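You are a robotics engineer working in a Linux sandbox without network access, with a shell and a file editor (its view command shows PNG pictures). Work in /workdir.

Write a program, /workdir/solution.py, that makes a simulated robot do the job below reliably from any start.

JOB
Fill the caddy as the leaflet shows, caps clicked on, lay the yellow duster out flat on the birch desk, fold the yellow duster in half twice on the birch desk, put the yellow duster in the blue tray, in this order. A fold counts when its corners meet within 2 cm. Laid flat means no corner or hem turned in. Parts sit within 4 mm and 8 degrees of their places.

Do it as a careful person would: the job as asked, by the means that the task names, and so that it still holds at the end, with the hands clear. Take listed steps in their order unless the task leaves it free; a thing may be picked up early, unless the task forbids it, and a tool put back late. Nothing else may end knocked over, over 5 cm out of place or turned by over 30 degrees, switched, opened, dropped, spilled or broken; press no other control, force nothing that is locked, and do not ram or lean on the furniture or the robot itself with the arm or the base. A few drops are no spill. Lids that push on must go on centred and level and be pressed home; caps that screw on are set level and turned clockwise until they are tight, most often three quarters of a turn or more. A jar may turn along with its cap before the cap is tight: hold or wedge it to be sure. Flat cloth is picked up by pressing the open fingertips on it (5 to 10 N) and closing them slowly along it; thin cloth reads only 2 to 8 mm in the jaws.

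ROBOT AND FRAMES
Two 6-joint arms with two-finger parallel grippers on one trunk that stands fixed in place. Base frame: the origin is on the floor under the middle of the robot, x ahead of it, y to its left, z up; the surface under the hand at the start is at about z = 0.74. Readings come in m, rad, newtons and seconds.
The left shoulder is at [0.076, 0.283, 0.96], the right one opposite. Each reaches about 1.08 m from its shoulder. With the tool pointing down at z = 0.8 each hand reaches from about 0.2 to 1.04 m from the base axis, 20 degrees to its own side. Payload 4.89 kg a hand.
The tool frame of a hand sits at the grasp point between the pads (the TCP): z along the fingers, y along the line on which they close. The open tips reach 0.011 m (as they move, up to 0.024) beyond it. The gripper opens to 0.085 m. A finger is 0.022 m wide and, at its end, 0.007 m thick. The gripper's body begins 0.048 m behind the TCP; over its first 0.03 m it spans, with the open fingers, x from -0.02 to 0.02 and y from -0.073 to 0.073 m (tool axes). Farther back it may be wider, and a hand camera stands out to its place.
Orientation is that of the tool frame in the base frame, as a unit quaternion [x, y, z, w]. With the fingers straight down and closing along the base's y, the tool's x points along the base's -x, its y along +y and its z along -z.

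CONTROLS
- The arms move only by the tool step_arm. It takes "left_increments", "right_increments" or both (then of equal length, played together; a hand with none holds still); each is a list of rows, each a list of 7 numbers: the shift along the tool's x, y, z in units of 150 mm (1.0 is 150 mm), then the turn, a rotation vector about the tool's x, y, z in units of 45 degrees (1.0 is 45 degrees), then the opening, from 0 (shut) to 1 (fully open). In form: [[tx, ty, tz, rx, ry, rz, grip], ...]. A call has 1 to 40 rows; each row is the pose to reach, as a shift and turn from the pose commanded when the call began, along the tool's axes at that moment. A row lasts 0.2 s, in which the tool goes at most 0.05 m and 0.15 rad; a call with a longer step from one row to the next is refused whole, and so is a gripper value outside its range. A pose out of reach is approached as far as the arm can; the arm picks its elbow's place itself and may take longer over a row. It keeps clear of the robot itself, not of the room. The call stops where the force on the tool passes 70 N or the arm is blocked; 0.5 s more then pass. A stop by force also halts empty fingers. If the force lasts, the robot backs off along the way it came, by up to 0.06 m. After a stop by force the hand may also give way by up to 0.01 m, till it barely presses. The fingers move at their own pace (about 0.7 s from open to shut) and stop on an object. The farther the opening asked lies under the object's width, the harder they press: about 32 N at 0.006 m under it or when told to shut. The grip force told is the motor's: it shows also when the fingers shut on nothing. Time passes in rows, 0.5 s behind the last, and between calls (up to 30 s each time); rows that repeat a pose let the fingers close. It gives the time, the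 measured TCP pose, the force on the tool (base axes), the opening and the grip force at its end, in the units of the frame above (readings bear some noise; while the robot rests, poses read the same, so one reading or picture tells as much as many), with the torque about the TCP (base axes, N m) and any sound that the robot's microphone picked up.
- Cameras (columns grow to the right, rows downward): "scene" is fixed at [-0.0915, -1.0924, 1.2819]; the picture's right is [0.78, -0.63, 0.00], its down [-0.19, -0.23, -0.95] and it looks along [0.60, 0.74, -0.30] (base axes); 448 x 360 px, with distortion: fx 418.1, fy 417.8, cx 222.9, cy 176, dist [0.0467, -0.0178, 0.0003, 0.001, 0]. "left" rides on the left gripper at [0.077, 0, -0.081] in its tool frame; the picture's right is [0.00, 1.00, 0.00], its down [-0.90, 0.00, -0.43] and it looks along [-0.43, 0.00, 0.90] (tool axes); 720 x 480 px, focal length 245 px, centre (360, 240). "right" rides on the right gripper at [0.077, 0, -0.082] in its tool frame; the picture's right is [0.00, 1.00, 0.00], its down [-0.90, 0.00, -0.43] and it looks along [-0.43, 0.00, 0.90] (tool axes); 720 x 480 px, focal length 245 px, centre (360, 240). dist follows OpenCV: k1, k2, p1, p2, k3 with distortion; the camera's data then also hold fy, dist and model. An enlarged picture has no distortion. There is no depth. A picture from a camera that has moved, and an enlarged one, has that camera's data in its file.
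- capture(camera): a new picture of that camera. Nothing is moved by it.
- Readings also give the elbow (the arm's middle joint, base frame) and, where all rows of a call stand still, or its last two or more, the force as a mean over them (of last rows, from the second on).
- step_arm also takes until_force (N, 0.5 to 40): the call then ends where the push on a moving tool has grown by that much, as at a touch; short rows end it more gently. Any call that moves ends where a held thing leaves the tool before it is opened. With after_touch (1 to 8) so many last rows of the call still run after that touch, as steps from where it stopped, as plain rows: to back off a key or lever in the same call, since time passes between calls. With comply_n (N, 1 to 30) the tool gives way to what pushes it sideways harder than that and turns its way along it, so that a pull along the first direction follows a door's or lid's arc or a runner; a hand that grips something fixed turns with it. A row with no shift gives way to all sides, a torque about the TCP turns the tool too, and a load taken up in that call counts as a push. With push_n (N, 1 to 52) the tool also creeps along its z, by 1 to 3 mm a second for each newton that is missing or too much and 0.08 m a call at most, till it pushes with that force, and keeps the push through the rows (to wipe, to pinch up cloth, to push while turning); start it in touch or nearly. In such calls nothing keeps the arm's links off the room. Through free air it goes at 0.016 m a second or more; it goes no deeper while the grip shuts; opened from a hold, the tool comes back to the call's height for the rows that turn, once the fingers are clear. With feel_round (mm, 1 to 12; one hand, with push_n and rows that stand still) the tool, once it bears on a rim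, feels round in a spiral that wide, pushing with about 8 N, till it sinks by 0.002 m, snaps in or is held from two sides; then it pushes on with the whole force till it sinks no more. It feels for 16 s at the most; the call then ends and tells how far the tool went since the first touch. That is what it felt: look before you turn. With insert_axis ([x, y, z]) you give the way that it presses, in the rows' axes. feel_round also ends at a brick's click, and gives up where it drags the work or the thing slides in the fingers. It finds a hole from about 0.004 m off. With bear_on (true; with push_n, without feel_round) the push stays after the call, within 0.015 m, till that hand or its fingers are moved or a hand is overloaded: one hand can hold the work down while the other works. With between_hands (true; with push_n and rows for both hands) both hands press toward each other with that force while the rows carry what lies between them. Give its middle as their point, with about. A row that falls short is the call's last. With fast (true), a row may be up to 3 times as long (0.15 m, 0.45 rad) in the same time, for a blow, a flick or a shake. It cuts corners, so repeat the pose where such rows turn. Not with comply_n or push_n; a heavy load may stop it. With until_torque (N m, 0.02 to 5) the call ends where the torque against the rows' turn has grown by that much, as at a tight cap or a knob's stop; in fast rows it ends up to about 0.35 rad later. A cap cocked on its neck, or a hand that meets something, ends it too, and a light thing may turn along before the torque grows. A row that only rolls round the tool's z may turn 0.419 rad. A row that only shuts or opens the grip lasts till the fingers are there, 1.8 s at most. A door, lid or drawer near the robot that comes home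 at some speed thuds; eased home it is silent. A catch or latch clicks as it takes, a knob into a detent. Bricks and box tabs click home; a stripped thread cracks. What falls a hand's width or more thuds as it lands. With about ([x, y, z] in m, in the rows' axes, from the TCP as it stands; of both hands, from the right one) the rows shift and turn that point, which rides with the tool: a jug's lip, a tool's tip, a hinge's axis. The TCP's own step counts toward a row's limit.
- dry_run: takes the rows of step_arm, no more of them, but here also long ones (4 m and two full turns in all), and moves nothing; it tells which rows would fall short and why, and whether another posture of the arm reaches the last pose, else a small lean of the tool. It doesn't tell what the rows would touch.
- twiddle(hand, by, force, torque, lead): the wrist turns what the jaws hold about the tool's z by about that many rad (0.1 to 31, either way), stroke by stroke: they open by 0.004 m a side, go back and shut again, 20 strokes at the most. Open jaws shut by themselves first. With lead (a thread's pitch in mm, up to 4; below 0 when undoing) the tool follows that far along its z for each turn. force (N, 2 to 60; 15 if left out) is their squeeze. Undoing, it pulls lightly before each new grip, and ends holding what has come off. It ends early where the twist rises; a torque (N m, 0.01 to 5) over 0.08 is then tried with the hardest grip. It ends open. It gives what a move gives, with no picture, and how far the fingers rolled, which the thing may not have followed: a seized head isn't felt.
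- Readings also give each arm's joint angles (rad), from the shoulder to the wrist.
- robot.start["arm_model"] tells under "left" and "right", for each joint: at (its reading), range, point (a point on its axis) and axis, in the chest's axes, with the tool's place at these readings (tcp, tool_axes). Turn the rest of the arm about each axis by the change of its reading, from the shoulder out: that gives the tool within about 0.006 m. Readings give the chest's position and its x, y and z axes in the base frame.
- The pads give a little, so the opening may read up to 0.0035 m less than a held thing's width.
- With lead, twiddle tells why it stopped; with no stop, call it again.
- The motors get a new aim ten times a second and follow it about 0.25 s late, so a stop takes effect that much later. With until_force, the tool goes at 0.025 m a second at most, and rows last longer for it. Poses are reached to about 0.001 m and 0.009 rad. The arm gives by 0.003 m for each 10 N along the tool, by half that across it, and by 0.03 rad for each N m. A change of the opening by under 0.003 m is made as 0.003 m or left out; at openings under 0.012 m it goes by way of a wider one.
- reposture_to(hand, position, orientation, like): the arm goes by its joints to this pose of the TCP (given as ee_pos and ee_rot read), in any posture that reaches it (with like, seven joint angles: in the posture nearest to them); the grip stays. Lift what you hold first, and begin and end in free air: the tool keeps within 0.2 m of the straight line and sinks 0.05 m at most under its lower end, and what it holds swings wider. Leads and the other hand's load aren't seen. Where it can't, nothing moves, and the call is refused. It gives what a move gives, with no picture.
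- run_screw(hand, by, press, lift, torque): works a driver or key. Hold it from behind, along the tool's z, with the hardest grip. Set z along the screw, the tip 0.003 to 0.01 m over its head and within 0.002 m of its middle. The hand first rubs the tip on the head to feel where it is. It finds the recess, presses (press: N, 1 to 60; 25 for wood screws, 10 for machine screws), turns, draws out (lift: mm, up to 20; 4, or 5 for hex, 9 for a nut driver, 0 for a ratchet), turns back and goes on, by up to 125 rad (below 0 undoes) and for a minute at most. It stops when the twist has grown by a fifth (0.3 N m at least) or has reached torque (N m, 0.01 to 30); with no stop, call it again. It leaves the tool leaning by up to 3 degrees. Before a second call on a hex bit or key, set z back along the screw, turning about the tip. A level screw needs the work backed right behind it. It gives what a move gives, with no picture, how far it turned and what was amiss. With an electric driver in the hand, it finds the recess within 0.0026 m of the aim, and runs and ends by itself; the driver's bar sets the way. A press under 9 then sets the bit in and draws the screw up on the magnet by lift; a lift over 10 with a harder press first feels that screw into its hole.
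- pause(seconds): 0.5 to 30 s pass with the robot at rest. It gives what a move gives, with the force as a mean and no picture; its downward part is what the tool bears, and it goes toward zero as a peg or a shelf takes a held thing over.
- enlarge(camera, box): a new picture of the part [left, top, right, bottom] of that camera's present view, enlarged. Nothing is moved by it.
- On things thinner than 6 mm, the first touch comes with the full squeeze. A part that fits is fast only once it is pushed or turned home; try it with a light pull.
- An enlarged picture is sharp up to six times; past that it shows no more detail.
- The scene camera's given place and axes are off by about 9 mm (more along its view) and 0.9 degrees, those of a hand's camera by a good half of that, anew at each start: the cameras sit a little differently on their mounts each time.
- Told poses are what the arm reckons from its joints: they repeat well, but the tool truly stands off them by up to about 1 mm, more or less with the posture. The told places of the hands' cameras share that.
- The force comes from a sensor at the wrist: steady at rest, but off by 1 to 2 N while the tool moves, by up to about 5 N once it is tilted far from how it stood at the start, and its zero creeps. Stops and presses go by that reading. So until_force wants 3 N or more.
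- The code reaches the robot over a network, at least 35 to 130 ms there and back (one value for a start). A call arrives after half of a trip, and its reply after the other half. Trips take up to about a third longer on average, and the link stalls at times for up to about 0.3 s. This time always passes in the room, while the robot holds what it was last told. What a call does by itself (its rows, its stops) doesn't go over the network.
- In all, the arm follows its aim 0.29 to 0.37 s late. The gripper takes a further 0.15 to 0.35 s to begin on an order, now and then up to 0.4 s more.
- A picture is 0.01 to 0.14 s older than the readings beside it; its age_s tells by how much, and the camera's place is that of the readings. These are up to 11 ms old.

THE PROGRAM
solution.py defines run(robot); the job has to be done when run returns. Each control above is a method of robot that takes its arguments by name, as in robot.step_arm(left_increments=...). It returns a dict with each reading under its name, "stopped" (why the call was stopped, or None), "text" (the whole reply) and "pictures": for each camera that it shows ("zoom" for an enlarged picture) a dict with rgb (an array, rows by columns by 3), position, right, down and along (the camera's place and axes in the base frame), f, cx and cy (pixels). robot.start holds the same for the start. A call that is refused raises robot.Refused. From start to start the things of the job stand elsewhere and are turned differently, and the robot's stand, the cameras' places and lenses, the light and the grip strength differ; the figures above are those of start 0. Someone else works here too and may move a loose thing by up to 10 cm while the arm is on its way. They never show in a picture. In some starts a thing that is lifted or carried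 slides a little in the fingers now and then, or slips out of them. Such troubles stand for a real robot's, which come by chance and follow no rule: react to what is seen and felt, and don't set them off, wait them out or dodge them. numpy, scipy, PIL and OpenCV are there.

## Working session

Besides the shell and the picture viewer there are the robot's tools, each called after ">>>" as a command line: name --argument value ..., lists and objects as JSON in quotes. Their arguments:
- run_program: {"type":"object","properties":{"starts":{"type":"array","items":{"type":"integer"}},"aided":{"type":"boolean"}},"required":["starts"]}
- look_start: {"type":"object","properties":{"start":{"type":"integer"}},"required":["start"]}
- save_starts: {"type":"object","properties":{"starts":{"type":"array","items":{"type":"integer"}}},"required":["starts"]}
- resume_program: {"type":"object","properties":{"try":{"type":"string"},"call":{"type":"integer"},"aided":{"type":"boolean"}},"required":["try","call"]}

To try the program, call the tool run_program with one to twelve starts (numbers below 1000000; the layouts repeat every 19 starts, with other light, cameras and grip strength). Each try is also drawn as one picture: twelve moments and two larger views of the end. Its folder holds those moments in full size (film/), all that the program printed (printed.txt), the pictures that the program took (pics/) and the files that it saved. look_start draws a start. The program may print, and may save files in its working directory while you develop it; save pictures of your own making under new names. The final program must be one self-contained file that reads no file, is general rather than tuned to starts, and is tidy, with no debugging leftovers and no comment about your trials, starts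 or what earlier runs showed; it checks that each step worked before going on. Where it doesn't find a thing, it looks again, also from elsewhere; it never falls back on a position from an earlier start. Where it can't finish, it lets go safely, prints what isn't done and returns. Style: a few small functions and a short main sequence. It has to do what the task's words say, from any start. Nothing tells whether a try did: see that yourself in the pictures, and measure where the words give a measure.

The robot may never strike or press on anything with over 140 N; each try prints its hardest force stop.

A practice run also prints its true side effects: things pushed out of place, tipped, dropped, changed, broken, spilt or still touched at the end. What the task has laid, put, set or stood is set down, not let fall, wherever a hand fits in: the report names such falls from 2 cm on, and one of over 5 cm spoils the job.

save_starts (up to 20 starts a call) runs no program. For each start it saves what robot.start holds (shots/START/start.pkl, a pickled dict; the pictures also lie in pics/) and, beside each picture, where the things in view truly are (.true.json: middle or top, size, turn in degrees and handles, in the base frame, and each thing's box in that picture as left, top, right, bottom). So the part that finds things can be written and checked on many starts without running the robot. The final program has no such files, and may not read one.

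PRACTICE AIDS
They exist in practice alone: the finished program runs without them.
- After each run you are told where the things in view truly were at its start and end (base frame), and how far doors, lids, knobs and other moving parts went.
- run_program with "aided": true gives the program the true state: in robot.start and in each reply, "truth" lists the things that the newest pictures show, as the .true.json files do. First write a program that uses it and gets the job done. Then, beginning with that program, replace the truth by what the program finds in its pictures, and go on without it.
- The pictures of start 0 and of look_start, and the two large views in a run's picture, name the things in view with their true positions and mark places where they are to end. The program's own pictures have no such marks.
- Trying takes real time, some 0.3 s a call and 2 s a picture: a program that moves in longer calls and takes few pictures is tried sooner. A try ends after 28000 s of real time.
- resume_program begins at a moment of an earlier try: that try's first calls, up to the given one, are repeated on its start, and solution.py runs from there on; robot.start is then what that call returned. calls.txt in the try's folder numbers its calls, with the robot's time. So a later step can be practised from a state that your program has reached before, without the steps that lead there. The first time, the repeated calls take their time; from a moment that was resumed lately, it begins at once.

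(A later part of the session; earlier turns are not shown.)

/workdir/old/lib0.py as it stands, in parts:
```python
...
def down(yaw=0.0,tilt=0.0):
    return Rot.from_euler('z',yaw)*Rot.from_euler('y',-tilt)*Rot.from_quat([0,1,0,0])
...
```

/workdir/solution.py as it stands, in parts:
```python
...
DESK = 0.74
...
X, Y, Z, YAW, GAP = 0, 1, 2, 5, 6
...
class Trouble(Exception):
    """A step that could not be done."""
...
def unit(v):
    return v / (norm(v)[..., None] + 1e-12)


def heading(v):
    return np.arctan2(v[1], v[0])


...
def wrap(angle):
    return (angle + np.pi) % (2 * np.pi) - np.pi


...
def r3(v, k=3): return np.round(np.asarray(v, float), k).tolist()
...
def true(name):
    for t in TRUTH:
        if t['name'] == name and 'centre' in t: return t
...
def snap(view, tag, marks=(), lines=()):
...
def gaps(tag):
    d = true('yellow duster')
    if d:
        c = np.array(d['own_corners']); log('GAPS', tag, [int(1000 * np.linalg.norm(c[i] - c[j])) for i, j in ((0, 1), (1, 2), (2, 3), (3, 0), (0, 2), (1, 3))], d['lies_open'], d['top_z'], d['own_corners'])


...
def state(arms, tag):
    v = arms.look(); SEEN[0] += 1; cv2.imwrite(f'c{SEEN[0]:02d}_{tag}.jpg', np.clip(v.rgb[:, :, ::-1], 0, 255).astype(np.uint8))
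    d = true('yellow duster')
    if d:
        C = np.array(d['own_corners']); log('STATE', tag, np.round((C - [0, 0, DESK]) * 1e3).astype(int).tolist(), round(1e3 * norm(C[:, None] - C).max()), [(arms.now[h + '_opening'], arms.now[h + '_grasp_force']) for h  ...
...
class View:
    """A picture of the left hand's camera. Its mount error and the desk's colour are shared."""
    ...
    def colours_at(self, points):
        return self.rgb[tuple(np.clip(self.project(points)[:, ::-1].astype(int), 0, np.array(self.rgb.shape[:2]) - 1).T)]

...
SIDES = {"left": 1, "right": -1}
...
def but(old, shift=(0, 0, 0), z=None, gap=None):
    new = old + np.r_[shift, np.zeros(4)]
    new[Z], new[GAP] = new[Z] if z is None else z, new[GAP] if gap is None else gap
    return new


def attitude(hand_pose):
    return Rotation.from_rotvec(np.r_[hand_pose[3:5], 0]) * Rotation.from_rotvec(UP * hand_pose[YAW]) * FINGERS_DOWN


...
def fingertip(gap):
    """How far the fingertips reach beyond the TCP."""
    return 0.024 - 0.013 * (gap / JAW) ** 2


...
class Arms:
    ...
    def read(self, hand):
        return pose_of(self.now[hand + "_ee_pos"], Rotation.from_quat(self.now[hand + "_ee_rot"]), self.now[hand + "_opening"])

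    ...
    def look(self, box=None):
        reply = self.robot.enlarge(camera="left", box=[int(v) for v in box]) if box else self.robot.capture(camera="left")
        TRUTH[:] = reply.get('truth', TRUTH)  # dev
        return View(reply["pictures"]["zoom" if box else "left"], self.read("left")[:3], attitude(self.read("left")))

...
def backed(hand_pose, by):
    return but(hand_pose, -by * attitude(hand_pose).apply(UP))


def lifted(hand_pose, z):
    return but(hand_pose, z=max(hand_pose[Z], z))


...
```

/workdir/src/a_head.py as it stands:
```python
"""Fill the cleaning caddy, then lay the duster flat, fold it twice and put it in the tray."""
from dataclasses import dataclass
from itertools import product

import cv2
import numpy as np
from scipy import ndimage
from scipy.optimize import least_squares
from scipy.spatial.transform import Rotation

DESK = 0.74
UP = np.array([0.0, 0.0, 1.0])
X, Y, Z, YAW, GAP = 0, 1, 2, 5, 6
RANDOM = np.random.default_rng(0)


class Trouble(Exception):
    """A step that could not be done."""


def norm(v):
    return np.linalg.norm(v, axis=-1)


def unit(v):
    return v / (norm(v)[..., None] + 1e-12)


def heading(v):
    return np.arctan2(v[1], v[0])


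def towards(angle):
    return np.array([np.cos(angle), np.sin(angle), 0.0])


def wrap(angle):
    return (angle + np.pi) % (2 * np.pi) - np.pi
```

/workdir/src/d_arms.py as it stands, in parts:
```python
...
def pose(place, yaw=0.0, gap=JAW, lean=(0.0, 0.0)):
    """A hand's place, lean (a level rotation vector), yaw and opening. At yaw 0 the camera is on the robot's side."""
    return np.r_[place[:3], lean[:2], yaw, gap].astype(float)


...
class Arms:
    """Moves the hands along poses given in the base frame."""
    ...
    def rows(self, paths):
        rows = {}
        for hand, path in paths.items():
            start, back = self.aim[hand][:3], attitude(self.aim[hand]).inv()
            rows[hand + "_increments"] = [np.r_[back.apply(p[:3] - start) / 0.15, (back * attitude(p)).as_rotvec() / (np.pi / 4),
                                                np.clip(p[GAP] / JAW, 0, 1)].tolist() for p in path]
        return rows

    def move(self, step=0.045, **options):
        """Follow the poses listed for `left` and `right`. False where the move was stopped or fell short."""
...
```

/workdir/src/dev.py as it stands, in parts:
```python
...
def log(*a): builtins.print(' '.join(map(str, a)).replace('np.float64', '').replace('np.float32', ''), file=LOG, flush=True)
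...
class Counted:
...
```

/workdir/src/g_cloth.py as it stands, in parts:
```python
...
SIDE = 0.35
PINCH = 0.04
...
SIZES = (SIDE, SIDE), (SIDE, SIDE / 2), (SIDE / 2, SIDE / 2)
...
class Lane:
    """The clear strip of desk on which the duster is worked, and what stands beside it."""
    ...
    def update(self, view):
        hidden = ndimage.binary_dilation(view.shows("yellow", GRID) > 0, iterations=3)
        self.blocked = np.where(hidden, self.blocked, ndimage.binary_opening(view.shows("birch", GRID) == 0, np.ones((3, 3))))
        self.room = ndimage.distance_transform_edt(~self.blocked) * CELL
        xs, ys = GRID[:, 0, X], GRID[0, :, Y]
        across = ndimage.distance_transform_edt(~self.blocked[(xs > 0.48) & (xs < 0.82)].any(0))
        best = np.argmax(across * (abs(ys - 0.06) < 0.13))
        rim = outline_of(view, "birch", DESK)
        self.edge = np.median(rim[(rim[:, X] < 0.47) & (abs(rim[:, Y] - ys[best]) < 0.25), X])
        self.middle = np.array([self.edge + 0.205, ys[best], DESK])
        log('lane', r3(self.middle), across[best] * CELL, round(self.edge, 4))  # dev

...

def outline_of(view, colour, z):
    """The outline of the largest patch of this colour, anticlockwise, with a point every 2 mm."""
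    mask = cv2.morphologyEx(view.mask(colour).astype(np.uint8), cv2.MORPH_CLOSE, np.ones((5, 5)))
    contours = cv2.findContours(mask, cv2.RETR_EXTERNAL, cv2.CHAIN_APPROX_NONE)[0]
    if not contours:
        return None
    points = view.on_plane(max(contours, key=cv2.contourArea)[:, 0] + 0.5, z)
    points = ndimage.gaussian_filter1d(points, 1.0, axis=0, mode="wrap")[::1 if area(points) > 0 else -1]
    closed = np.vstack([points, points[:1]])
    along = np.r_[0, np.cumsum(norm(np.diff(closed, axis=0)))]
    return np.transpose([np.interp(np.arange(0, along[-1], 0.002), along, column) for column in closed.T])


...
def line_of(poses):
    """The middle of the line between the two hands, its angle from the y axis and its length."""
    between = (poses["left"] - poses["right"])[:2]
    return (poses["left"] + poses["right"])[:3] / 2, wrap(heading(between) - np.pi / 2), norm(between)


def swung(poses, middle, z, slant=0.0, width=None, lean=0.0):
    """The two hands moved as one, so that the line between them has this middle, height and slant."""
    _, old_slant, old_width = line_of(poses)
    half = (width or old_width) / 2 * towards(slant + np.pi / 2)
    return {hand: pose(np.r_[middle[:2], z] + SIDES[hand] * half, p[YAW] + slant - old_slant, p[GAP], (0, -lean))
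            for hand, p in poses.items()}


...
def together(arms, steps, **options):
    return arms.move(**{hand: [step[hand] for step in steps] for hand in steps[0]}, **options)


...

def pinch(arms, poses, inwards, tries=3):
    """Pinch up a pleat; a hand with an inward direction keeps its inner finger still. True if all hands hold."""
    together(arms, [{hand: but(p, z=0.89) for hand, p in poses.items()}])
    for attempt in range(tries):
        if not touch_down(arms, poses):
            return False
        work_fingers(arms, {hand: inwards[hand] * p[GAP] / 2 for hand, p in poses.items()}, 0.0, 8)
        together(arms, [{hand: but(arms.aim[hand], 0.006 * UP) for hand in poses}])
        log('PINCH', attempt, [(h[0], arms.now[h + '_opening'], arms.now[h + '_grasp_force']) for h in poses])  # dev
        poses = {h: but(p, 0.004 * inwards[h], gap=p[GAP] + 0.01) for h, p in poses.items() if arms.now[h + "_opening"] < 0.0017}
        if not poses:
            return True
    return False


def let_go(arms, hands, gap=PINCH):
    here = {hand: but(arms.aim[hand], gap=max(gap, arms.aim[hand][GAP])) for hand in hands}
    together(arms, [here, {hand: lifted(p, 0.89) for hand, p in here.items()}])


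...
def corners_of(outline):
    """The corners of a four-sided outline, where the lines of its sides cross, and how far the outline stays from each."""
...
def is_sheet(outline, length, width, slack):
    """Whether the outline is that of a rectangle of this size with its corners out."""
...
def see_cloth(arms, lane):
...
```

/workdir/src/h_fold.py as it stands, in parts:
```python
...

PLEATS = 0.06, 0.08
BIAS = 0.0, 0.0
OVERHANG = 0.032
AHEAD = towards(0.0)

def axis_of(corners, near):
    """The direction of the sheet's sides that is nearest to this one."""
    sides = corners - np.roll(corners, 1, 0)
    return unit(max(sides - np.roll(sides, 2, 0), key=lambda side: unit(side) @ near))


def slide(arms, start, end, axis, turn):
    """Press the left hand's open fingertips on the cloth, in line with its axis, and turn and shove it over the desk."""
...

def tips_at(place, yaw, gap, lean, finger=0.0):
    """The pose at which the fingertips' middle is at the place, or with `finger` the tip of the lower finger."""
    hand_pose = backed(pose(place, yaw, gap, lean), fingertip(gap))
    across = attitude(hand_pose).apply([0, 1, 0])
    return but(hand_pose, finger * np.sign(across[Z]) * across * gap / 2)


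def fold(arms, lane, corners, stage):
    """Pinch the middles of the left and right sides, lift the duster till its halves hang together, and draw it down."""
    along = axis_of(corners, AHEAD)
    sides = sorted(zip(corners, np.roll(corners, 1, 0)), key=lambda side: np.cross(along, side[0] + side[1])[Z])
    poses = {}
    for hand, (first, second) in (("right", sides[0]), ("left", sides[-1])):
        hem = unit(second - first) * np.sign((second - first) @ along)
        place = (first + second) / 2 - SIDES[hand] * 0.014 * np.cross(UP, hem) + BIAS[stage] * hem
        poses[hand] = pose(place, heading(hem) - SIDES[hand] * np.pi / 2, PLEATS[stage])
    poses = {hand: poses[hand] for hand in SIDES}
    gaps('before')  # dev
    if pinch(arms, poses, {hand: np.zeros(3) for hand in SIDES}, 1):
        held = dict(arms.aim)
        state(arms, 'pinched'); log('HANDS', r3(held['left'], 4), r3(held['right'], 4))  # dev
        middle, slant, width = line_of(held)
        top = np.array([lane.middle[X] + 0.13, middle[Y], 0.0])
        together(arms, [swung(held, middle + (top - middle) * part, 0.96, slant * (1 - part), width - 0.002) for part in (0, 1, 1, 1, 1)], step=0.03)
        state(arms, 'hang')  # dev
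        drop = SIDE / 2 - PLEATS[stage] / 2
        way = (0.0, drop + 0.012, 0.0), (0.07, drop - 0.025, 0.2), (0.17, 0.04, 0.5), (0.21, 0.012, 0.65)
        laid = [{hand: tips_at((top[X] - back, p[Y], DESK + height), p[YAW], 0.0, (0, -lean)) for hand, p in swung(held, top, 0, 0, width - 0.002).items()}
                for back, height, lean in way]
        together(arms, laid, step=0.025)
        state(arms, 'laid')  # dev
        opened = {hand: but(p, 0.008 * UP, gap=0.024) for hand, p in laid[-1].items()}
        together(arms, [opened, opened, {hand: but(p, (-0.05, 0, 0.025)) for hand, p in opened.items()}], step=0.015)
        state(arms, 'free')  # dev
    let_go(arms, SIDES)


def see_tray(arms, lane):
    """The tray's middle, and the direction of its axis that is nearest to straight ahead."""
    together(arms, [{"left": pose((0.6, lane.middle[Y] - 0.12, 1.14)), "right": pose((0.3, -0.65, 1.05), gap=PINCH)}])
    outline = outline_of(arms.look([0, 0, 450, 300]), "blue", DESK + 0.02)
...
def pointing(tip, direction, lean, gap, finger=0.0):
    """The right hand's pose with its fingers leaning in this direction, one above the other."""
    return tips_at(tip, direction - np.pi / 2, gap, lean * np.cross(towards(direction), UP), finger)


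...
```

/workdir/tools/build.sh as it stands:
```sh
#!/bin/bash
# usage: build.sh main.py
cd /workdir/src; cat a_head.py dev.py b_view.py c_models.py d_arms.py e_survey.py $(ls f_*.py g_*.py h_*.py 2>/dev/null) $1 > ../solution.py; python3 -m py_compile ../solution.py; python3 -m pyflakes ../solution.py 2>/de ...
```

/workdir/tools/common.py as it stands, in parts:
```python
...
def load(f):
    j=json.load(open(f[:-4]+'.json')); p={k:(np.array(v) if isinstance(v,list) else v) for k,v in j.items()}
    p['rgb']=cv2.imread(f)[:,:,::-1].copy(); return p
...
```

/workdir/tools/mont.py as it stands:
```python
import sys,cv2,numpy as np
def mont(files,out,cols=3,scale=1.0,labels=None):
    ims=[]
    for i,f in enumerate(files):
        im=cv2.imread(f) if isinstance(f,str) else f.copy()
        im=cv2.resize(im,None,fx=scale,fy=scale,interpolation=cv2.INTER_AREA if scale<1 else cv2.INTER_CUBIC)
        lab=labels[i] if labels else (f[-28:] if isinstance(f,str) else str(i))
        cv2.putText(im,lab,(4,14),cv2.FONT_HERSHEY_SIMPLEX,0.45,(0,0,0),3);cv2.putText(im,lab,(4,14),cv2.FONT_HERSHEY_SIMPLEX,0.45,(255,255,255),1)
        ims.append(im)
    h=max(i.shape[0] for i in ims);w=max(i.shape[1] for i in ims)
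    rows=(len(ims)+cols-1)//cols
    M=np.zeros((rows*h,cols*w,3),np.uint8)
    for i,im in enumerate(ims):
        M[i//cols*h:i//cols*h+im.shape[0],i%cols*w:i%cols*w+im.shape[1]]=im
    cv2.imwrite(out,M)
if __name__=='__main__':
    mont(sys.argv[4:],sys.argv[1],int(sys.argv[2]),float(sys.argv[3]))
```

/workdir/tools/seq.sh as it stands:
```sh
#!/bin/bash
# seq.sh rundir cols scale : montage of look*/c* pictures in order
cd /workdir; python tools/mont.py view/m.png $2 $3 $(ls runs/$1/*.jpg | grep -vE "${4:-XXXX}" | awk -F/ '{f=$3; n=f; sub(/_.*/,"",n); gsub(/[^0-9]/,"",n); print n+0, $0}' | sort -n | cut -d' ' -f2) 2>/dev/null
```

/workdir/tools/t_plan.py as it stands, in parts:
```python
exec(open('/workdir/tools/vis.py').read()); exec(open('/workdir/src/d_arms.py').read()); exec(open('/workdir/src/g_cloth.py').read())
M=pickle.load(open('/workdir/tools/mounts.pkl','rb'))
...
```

View /workdir/view/m.png

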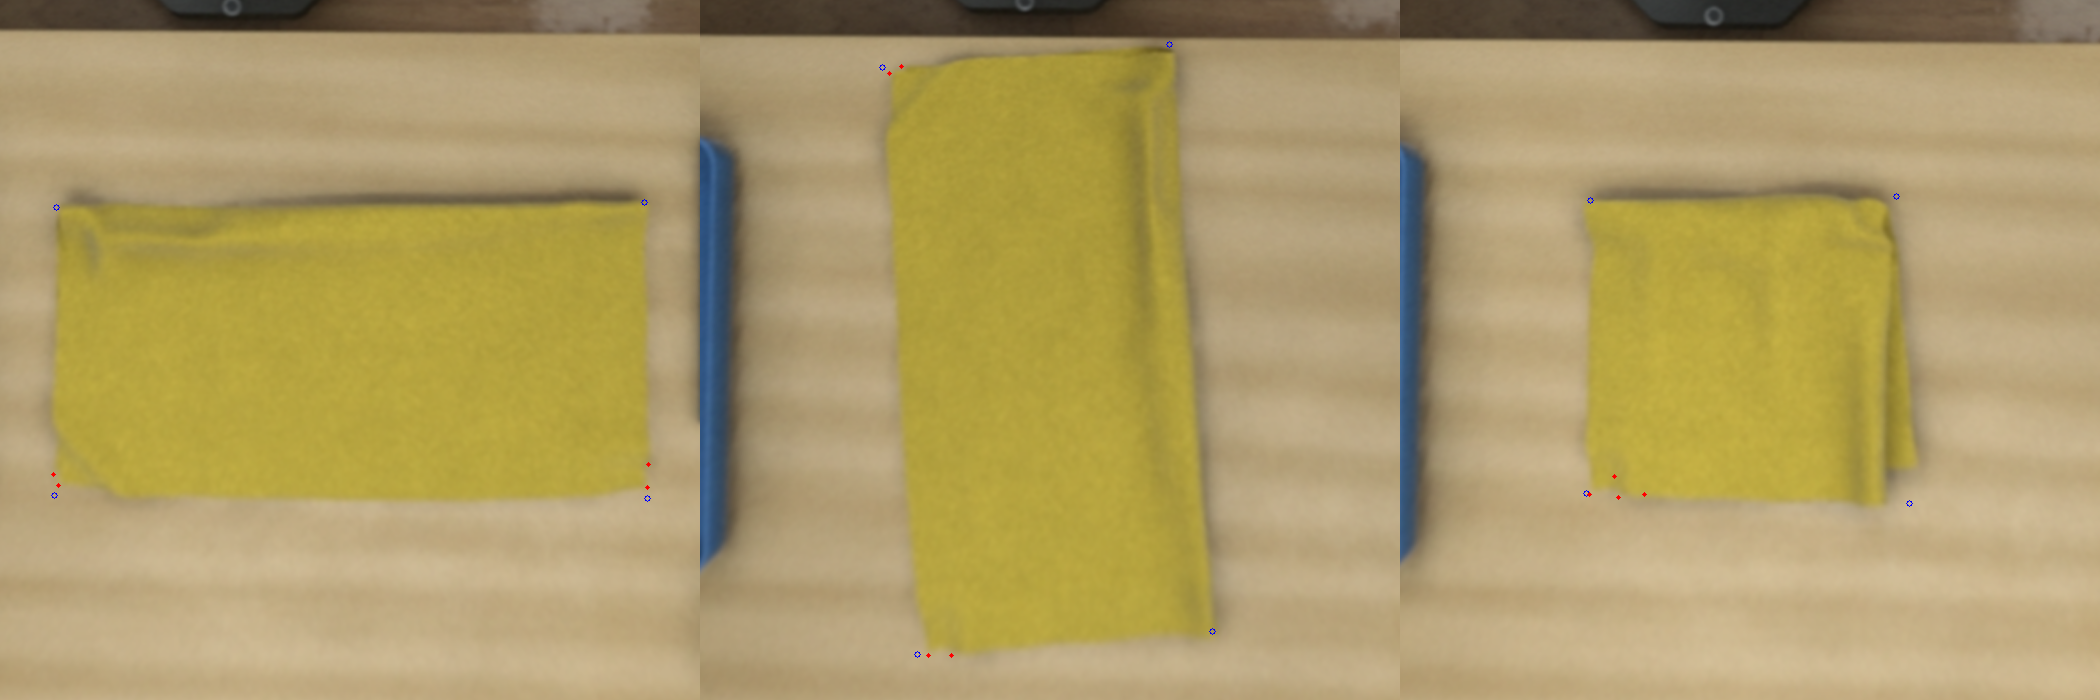

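```bash
cd /workdir; cat > src/x6.py <<'E'
def run(robot):
    import re
    arms = Arms(Counted(robot))
    try:
        arms.move(left=[pose((0.5, 0.5, 1.0))], right=[pose((0.5, -0.1, 0.9))])
        def dry(**poses):
            t = robot.dry_run(**arms.rows({h: [p] for h, p in poses.items()}))['text']; m = re.search(r'short by ([0-9.]+) m', t)
            return '  .' if not m else ('b' if 'body' in t else 'j' if 'joint' in t else 's') + '%02d' % min(99, float(m.group(1)) * 1000)
        for x, z in ((0.385, 0.71), (0.345, 0.71), (0.385, 0.745)):
            for d in (1.1, 1.35, 1.57):
                log('near', x, z, d, ' | '.join(' '.join(dry(right=pointing(np.array([x, y, z]), d, lean, 0.06, 1.0)) for lean in (0.8, 1.0, 1.2)) for y in (-0.2, -0.1, 0.0, 0.1)))
        arms.move(right=[pose((0.6, -0.1, 0.9), -2.6)])
        for x in (0.70, 0.75):
            for d in (1.57, 1.8, 2.05, 2.3):
                log('far', x, d, ' | '.join(' '.join(dry(right=tips_at(np.array([x, y, 0.76]), d - 1.5 * np.pi, 0.0, lean * np.cross(towards(d), UP))) for lean in (0.6, 0.85)) for y in (-0.2, -0.1, 0.0, 0.1)))
    except Exception:
        import traceback; log(traceback.format_exc())
E
tools/build.sh x6.py
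```

```text
(no output)
```

>>> run_program --starts '[0]'

```text
start 0: the program ran to its end; ended at 18 s after 174 calls; force stops 0; side effects: none; picture: runs/029_start0/film.png
truly, at the start (base frame, m): cleaning caddy middle [0.747, 0.487, 0.757], turned -83.0 degrees; mister bottle middle [0.485, 0.463, 0.799], turned -169.0 degrees; swab tube middle [0.562, 0.533, 0.786], turned -172.0 degrees; dusting brush middle [0.597, 0.462, 0.802], turned -90.0 degrees; air blower middle [0.691, 0.528, 0.784], turned 111.0 degrees; mister cap middle [0.477, 0.529, 0.76], turned -55.0 degrees; tube cap middle [0.458, 0.399, 0.755], turned -103.0 degrees; yellow duster middle [0.721, 0.159, 0.758], its own corners [[0.677, 0.141, 0.741], [0.635, 0.211, 0.764], [0.811, 0.152, 0.744], [0.834, 0.077, 0.742]], 21% lying open; blue tray top [0.586, -0.22, 0.744], turned -91.0 degrees; blue tray middle [0.586, -0.22, 0.754], turned -91.0 degrees; bottle board middle [0.549, 0.462, 0.754], turned -90.0 degrees
truly, at the end (base frame, m): cleaning caddy middle [0.747, 0.487, 0.757], turned -83.0 degrees; mister bottle middle [0.485, 0.463, 0.799], turned -169.0 degrees; swab tube middle [0.562, 0.533, 0.786], turned -172.0 degrees; dusting brush middle [0.597, 0.462, 0.802], turned -90.0 degrees; air blower middle [0.691, 0.528, 0.784], turned 111.0 degrees; mister cap middle [0.477, 0.529, 0.76], turned -55.0 degrees; tube cap middle [0.458, 0.399, 0.755], turned -103.0 degrees; yellow duster middle [0.721, 0.159, 0.758], its own corners [[0.677, 0.141, 0.741], [0.635, 0.211, 0.764], [0.811, 0.152, 0.744], [0.834, 0.077, 0.742]], 21% lying open; blue tray top [0.586, -0.22, 0.744], turned -91.0 degrees; blue tray middle [0.586, -0.22, 0.754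], turned -91.0 degrees; bottle board middle [0.549, 0.462, 0.754], turned -90.0 degrees
```

```bash
cd /workdir; grep -v "#" runs/029_start0/log.txt
```

```text
near 0.385 0.71 1.1 b13 b33 b49 |   . b09 b29 |   .   .   . |   .   .   .
near 0.385 0.71 1.35   .   .   . |   .   . b08 |   .   .   . |   .   .   .
near 0.385 0.71 1.57   .   .   . |   .   .   . |   .   .   . |   .   .   .
near 0.345 0.71 1.1 b46 b65 b81 | b05 b32 b52 |   . b21 b39 |   . b15   .
near 0.345 0.71 1.35 b27 b42 b48 |   . b17 b35 |   .   .   . |   .   .   .
near 0.345 0.71 1.57   .   .   . |   .   .   . |   .   .   . |   .   .   .
near 0.385 0.745 1.1 b16 b33 b48 |   . b05 b23 |   .   .   . |   .   .   .
near 0.385 0.745 1.35   .   .   . |   .   . b06 |   .   .   . |   .   .   .
near 0.385 0.745 1.57   .   .   . |   .   .   . |   .   .   . |   .   .   .
far 0.7 1.57   .   . | j60 j08 | j99 j86 | j99 j99
far 0.7 1.8   .   . |   .   . | j13   . | j99 j71
far 0.7 2.05   .   . |   .   . |   .   . |   .   .
far 0.7 2.3   .   . |   .   . |   .   . |   .   .
far 0.75 1.57   .   . | j64 j09 | j99 j91 | j99 j99
far 0.75 1.8   .   . |   .   . |   .   . | j99 j59
far 0.75 2.05   .   . |   .   . |   .   . |   .   .
far 0.75 2.3   .   . |   .   . |   .   . |   .   .
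```

```bash
cd /workdir
python - <<'E'
s=open('/workdir/src/h_fold.py').read()
a=s.index('def tips_at(')
s=s[:a]+'''def tips_at(place, yaw, gap, lean, finger=0.0):
    """The pose at which the fingertips' middle is at the place, or with `finger` the tip of the lower finger."""
    hand_pose = backed(pose(place, yaw, gap, lean), fingertip(gap))
    across = attitude(hand_pose).apply([0, 1, 0])
    return but(hand_pose, finger * np.sign(across[Z]) * across * gap / 2)


def pointing(hand, tip, bearing, lean, gap=0.0, roll=0.0):
    """A hand leaning toward the bearing (mirrored for the left one), its lower fingertip at `tip`, rolled about its fingers."""
    side = -SIDES[hand]
    return tips_at(tip, side * (bearing - np.pi / 2 - roll), gap, lean * np.cross(towards(side * bearing), UP), 1.0)


def long_sides(corners):
    """For each hand the near and the far end of the sheet's side."""
    near, far = (sorted(pair, key=lambda corner: -corner[Y]) for pair in np.split(corners[corners[:, X].argsort()], 2))
    return dict(zip(SIDES, zip(near, far)))


def fold_hanging(arms, lane, corners):
    """Pinch the middles of the left and right sides, lift the duster till its halves hang together, and draw it down."""
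    poses = {}
    for hand, (near, far) in long_sides(corners).items():
        along = unit(far - near)
        place = (near + far) / 2 - SIDES[hand] * 0.014 * np.cross(UP, along)
        poses[hand] = pose(place, heading(along) - SIDES[hand] * np.pi / 2, PLEAT)
    gaps('before')  # dev
    if pinch(arms, poses, {hand: np.zeros(3) for hand in SIDES}, 1, 16):
        held = dict(arms.aim)
        state(arms, 'pinched'); log('HANDS', r3(held['left'], 4), r3(held['right'], 4))  # dev
        middle, slant, width = line_of(held)
        top = np.array([lane.middle[X] + 0.13, lane.middle[Y], 0.0])
        together(arms, [swung(held, middle + (top - middle) * part, 0.96, slant * (1 - part), width - 0.002) for part in (0, 1, 1, 1, 1)], step=0.03)
        state(arms, 'hang')  # dev
        drop = SIDE / 2 - PLEAT / 2
        way = (0.0, drop + 0.012, 0.0), (0.07, drop - 0.025, 0.2), (0.17, 0.04, 0.5), (0.21, 0.012, 0.65)
        laid = [{hand: tips_at((top[X] - back, p[Y], DESK + height), p[YAW], 0.0, (0, -lean)) for hand, p in swung(held, top, 0, 0, width - 0.002).items()}
                for back, height, lean in way]
        together(arms, laid, step=0.025)
        opened = {hand: but(p, 0.008 * UP, gap=0.024) for hand, p in laid[-1].items()}
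        together(arms, [opened, opened, {hand: but(p, (-0.05, 0, 0.025)) for hand, p in opened.items()}], step=0.015)
    let_go(arms, SIDES)


def take_overhang(arms, tips):
    """Come from the side and take the corners that jut over the desk's edge by their faces. True if all hands hold."""
    def at(aside, height, gap=0.07):
        return {hand: pointing(hand, tip + (0, SIDES[hand] * aside, height), BEARING, 1.05, gap) for hand, tip in tips.items()}

    if together(arms, [at(0.06, 0.12), at(0.06, 0.04)]) and together(arms, [at(0.06, -0.028), at(0, -0.028), at(0, 0)], step=0.005, until_force=7):
        state(arms, 'under')  # dev
        together(arms, [at(0, 0, gap) for gap in (0.05, 0.035, 0.025, 0.018, 0.012, 0.006, 0, 0)])
        state(arms, 'gripped')  # dev
        if all(0.001 < arms.now[hand + "_opening"] < 0.014 for hand in tips):
            return True
    clear = {hand: but(arms.aim[hand], (-0.012, SIDES[hand] * 0.06, 0), gap=0.05) for hand in tips}
    together(arms, [{hand: but(arms.aim[hand], gap=0.05) for hand in tips}, clear, {hand: lifted(p, 0.89) for hand, p in clear.items()}])
    return False


def overhanging(lane, hand, near, far):
    """Where a fingertip goes to take the end of this side, and the way along the side."""
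    along = unit(far - near) * (1, 1, 0)
    inside = far - SIDES[hand] * DEPTH * np.cross(UP, along)
    return inside + along * (lane.edge - 0.014 - inside[X]) / along[X] - 0.001 * UP, along


def fold_over(arms, lane, corners):
    """Take the strip's overhanging end by its corners and lay it on the far end."""
    tips, shifts = {}, {}
    for hand, (near, far) in long_sides(corners).items():
        tips[hand], along = overhanging(lane, hand, near, far)
        shifts[hand] = (2 * (far - tips[hand]) @ along - SIDE) * along + (0, 0, 0.014)
    if take_overhang(arms, tips):
        def at(part, gap=0.0):
            return {hand: pointing(hand, tips[hand] + part * shifts[hand] + 0.12 * np.sin(np.pi * part) ** 0.8 * UP, BEARING + 0.25 * part,
                                   1.05 - 0.2 * part, gap, 2.6 * min(1, 1.15 * part)) for hand in SIDES}
        together(arms, [at(part) for part in np.linspace(0, 1, 17)[1:9]], step=0.03); state(arms, 'mid')  # dev
        together(arms, [at(part) for part in np.linspace(0, 1, 17)[9:]], step=0.03)
        state(arms, 'laid')  # dev
        opened = at(1.0, 0.02)
        together(arms, [opened, opened, {hand: but(p, (0.01, SIDES[hand] * 0.05, 0.02)) for hand, p in opened.items()}], step=0.01)
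        state(arms, 'free')  # dev
        let_go(arms, SIDES)


def see_tray(arms, lane):
    """The tray's middle, and the direction of its axis that is nearest to straight ahead."""
    together(arms, [{"left": pose((0.6, lane.middle[Y] - 0.12, 1.14)), "right": pose((0.3, -0.65, 1.05), gap=PINCH)}])
    outline = outline_of(arms.look([0, 0, 450, 300]), "blue", DESK + 0.02)
    middle, size, angle = cv2.minAreaRect(outline[:, :2].astype(np.float32))
    log('TRAY', r3(middle), r3(size), angle, true('blue tray'))  # dev
    return np.r_[middle, DESK], towards(wrap(4 * np.radians(angle)) / 4)


def stow(arms, lane, corners):
    """Take the folded duster by its four corners, which lie at the near right, and draw it down into the tray."""
    tray, axis = see_tray(arms, lane)
    arms.move(left=[pose((0.52, corners[:, Y].max() + 0.12, 1.0), -np.pi / 2)])
    tip = overhanging(lane, "right", *long_sides(corners)["right"])[0] + (0, 0.004, 0)
    if take_overhang(arms, {"right": tip}):
        diagonal = heading(axis) + np.pi / 4
        end = tray - 0.09 * towards(diagonal)
        arms.move(right=[pointing("right", tip + shift, BEARING, lean) for shift, lean in
                         (((0, 0, 0.03), 1.05), ((0.06, 0.06, 0.14), 0.7), ((0.09, 0.09, 0.26), 0.3))], step=0.025)
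        state(arms, 'hang')  # dev
        arms.move(left=[pose((0.55, 0.2, 1.1), -np.pi / 2)])
        way = (0.21, 0.27, 0.3), (0.21, 0.27, 0.3), (0.2, 0.225, 0.3), (0.13, 0.17, 0.4), (0.03, 0.05, 0.55), (0.0, 0.018, 0.6)
        arms.move(right=[pointing("right", end + back * towards(diagonal) + height * UP, diagonal + 0.5, lean) for back, height, lean in way], step=0.025)
        state(arms, 'laid')  # dev
        opened = pointing("right", end + 0.018 * UP, diagonal + 0.5, 0.6, 0.024)
        arms.move(right=[opened, opened, but(backed(opened, 0.05), -0.015 * towards(diagonal))], step=0.012)
        let_go(arms, ["right"])


def turn(arms, lane, outline, end, angle):
    corners = corners_of(outline)[0]
    hems = axis_of(corners, AHEAD)
    slide(arms, corners.mean(0), end, np.cross(UP, hems), angle - heading(hems))
    outline = see_cloth(arms, lane); gaps('turned')
    return outline


def jut_out(arms, lane, outline, y):
    corners = corners_of(outline)[0]
    along, near = axis_of(corners, AHEAD), corners[corners[:, X].argsort()[:2]].mean(0)
    slide(arms, near + 0.07 * along, (lane.edge - OVERHANG + 0.07, y), np.cross(UP, along), -heading(along))
    outline = see_cloth(arms, lane); gaps('at edge')
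    return outline


def put_away(arms, lane, outline, stage=0):
    """Fold the flat duster twice and put it in the tray."""
    if stage < 1:
        fold_hanging(arms, lane, corners_of(outline)[0])
        outline = see_cloth(arms, lane); gaps('fold1')
        if not is_sheet(outline, *SIZES[1], 0.03):
            raise Trouble("bad fold")
        outline = turn(arms, lane, outline, lane.middle, -np.pi / 2)
    outline = jut_out(arms, lane, outline, lane.middle[Y] - 0.02)
    fold_over(arms, lane, corners_of(outline)[0])
    outline = see_cloth(arms, lane); gaps('fold2')
    if not is_sheet(outline, *SIZES[2], 0.03):
        raise Trouble("bad fold")
    outline = turn(arms, lane, outline, (lane.edge + 0.13, lane.middle[Y] + 0.03), -np.pi / 2 if stage < 1 else np.pi - 0.01)
    outline = jut_out(arms, lane, outline, lane.middle[Y] + 0.03)
    stow(arms, lane, corners_of(outline)[0])
    see_tray(arms, lane); v = arms.look([0, 0, 450, 300]); gaps('tray'); SEEN[0] += 1; snap(v, f'look{SEEN[0]}'); log('LOOK', SEEN[0])  # dev
'''
s=s.replace('''PLEATS = 0.06, 0.08
BIAS = 0.0, 0.0
OVERHANG = 0.032
''','''PLEAT = 0.06
OVERHANG = 0.028
DEPTH = 0.026
BEARING = 1.38
''')
s=s.replace("0.12 * np.sin(np.pi * part) ** 0.8","0.12 * abs(np.sin(np.pi * part)) ** 0.8")
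open('/workdir/src/h_fold.py','w').write(s)
g=open('/workdir/src/g_cloth.py').read()
g=g.replace("def pinch(arms, poses, inwards, tries=3):","def pinch(arms, poses, inwards, tries=3, push=8):").replace("for hand, p in poses.items()}, 0.0, 8)","for hand, p in poses.items()}, 0.0, push)")
g=g.replace('''        rim = outline_of(view, "birch", DESK)
        self.edge = np.median(rim[(rim[:, X] < 0.47) & (abs(rim[:, Y] - ys[best]) < 0.25), X])
''','''        self.edge = desk_edge(view, ys[best])
''')
g=g.replace('''def outline_of(''','''def desk_edge(view, y):
    """The x at which the picture turns most sharply from the floor to the lighter desk."""
    xs = np.arange(0.37, 0.48, 0.0005)
    points = np.stack(np.meshgrid(xs, y + np.linspace(-0.25, 0.25, 60), [DESK], indexing="ij"), -1).reshape(-1, 3)
    light = np.log(view.colours_at(points)[:, 0] + 4).reshape(len(xs), -1)
    return xs[np.median(ndimage.gaussian_filter1d(np.exp(light), 3, axis=0, order=1), axis=1).argmax()]


def outline_of(''').replace('''    light = np.log(view.colours_at(points)[:, 0] + 4).reshape(len(xs), -1)
    return xs[np.median(ndimage.gaussian_filter1d(np.exp(light), 3, axis=0, order=1), axis=1).argmax()]''','''    light = view.colours_at(points)[:, 0].reshape(len(xs), -1)
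    return xs[ndimage.gaussian_filter1d(light, 3, axis=0, order=1).mean(1).argmax()]''')
open('/workdir/src/g_cloth.py','w').write(g)
E
cat > src/x4.py <<'E'
def run(robot):
    View.mount = np.array([0.0012858, 0.001518, -0.0098856, -0.003234, 0.0034688, 0.0038923]); View.birch = np.array([180.3, 155.3, 116.6])
    arms = Arms(Counted(robot)); lane = Lane([]); lane.middle[1] = 0.085
    try:
        put_away(arms, lane, see_cloth(arms, lane), 1)
    except Exception:
        import traceback; log(traceback.format_exc())
E
tools/build.sh x4.py
cat > /tmp/e.py <<'E'
import sys,pickle,glob,numpy as np,os
sys.path.insert(0,'/workdir'); os.chdir('/tmp')
import solution as S
class V(S.View):
    def __init__(s,rgb,eye,axes,f,c): s.rgb=rgb.astype(np.float32); s.told_eye=eye; s.told_axes=axes; s.f=f; s.centre=c; s.masks={}
for d in sorted(glob.glob('/workdir/runs/020_*')+glob.glob('/workdir/runs/028_*')):
    out=[]
    for f in glob.glob(d+'/o*.pkl'):
        o,t,rgb,eye,axes,fo,c=pickle.load(open(f,'rb')); out.append(S.desk_edge(V(rgb,eye,axes,fo,c),eye[1]))
    print(d[-11:],np.round(np.percentile(out,[0,50,100])*1e3,1))
E
python /tmp/e.py
```

```text
/020_start1 [450.  450.5 450.5]
020_start10 [449.  449.5 450. ]
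020_start14 [399.5 399.5 400. ]
020_start15 [399.5 400.  400.5]
020_start18 [401.5 401.5 402. ]
/020_start2 [398.5 399.  399.5]
/020_start3 [399.5 400.  400. ]
/020_start4 [399.5 400.  400.5]
/020_start5 [399.5 400.  400. ]
/020_start6 [399.  399.5 400.5]
/020_start7 [449.  449.5 450. ]
/020_start9 [399.5 399.5 400. ]
/028_start0 [398.  398.2 398.5]
```

>>> resume_program --try "020_start14" --call 86 --aided true

```text
start 14: the program ran to its end; ended at 306 s after 58 calls; force stops 0; side effects: none; picture: runs/030_start14/film.png
truly, at the start (base frame, m): cleaning caddy middle [0.735, 0.507, 0.757], turned -50.0 degrees; mister bottle middle [0.599, 0.501, 0.799], turned 136.0 degrees; swab tube middle [0.519, 0.506, 0.786], turned -45.0 degrees; dusting brush middle [0.591, 0.413, 0.802], turned -90.0 degrees; air blower middle [0.612, 0.363, 0.805], turned 179.0 degrees; mister cap middle [0.543, 0.415, 0.76], turned 114.0 degrees; tube cap middle [0.495, 0.413, 0.757], turned -90.0 degrees; yellow duster middle [0.688, 0.111, 0.758], its own corners [[0.646, 0.094, 0.742], [0.595, 0.15, 0.779], [0.798, 0.139, 0.741], [0.807, 0.043, 0.741]], 24% lying open; birch desk top [0.799, 0.087, 0.74], turned 90.0 degrees; blue tray top [0.622, -0.282, 0.744], turned -78.0 degrees; bottle board middle [0.543, 0.413, 0.754], turned -90.0 degrees; blue tray middle [0.622, -0.282, 0.754], turned -78.0 degrees
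truly, at the end (base frame, m): cleaning caddy middle [0.735, 0.507, 0.757], turned -50.0 degrees; mister bottle middle [0.599, 0.501, 0.799], turned 136.0 degrees; swab tube middle [0.519, 0.506, 0.786], turned -45.0 degrees; dusting brush middle [0.591, 0.413, 0.802], turned -90.0 degrees; air blower middle [0.612, 0.363, 0.805], turned 179.0 degrees; mister cap middle [0.543, 0.415, 0.76], turned 114.0 degrees; tube cap middle [0.495, 0.413, 0.757], turned -90.0 degrees; yellow duster middle [0.641, -0.3, 0.752], its own corners [[0.566, -0.394, 0.75], [0.571, -0.391, 0.745], [0.573, -0.396, 0.746], [0.565, -0.394, 0.745]], 24% lying open; birch desk top [0.799, 0.087, 0.74], turned 90.0 degrees; blue tray top [0.622, -0.282, 0.744], turned -78.0 degrees
```

```bash
cd /workdir; cat > tools/st.sh <<'E'
#!/bin/bash
grep -E "STATE|GAPS|PINCH|sheet|Trace|Error|Trouble|TROUBLE" /workdir/runs/$1/log.txt | cut -c1-200; grep -E "STOP|out of reach" /workdir/runs/$1/log.txt | grep -v "changed by" | cut -c1-260
E
chmod +x tools/st.sh; tools/st.sh 030_start14; tools/seq.sh 030_start14 5 0.42
```

```text
GAPS at edge [352, 6, 353, 10, 353, 352] 0.51 0.754 [[0.375, 0.145, 0.73], [0.727, 0.153, 0.741], [0.728, 0.159, 0.742], [0.375, 0.149, 0.74]]
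STATE under [[375, 141, 18], [727, 153, 1], [728, 159, 2], [379, 144, 23]] 354 [(0.0703, 0.0), (0.0703, 0.1)]
STATE gripped [[374, 142, 14], [726, 153, 1], [727, 159, 2], [376, 147, 18]] 354 [(0.0028, 29.4), (0.0025, 26.3)]
STATE mid [[552, 138, 147], [726, 153, 1], [728, 159, 2], [553, 146, 145]] 229 [(0.0025, 29.2), (0.0025, 26.4)]
STATE laid [[731, 144, 36], [727, 152, 1], [728, 159, 2], [725, 152, 36]] 37 [(0.0028, 29.0), (0.0025, 26.2)]
STATE free [[740, 152, 6], [727, 152, 1], [728, 159, 2], [738, 155, 1]] 14 [(0.0196, 0.1), (0.0196, 0.1)]
GAPS fold2 [13, 7, 10, 6, 14, 11] 0.26 0.759 [[0.74, 0.152, 0.746], [0.727, 0.152, 0.741], [0.728, 0.159, 0.742], [0.738, 0.155, 0.741]]
sheet [0.18, 0.18, 0.176, 0.178] [0.002, 0.003, 0.005, 0.003] 1.037 [[0.566, -0.023], [0.745, -0.018], [0.74, 0.158], [0.562, 0.157]]
GAPS turned [12, 6, 9, 4, 12, 10] 0.26 0.759 [[0.439, 0.036, 0.746], [0.45, 0.036, 0.741], [0.449, 0.03, 0.742], [0.44, 0.034, 0.742]]
GAPS at edge [12, 6, 9, 6, 11, 9] 0.25 0.759 [[0.375, 0.029, 0.737], [0.387, 0.031, 0.734], [0.386, 0.025, 0.735], [0.378, 0.029, 0.731]]
STATE under [[374, 32, 21], [386, 34, 15], [386, 28, 20], [375, 31, 19]] 14 [(0.0851, 0.1), (0.0703, 0.0)]
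STATE gripped [[375, 29, 22], [387, 32, 16], [386, 26, 20], [375, 28, 21]] 14 [(0.0851, 0.1), (0.0045, 29.2)]
STATE hang [[469, 139, 293], [480, 136, 286], [480, 135, 293], [470, 138, 293]] 13 [(0.0851, 0.1), (0.0039, 29.0)]
STATE laid [[566, -376, 47], [577, -375, 40], [577, -379, 45], [567, -377, 46]] 13 [(0.0851, 0.1), (0.0039, 29.1)]
GAPS tray [7, 5, 8, 5, 8, 6] 0.24 0.777 [[0.566, -0.394, 0.75], [0.571, -0.391, 0.745], [0.573, -0.396, 0.746], [0.565, -0.394, 0.745]]
```

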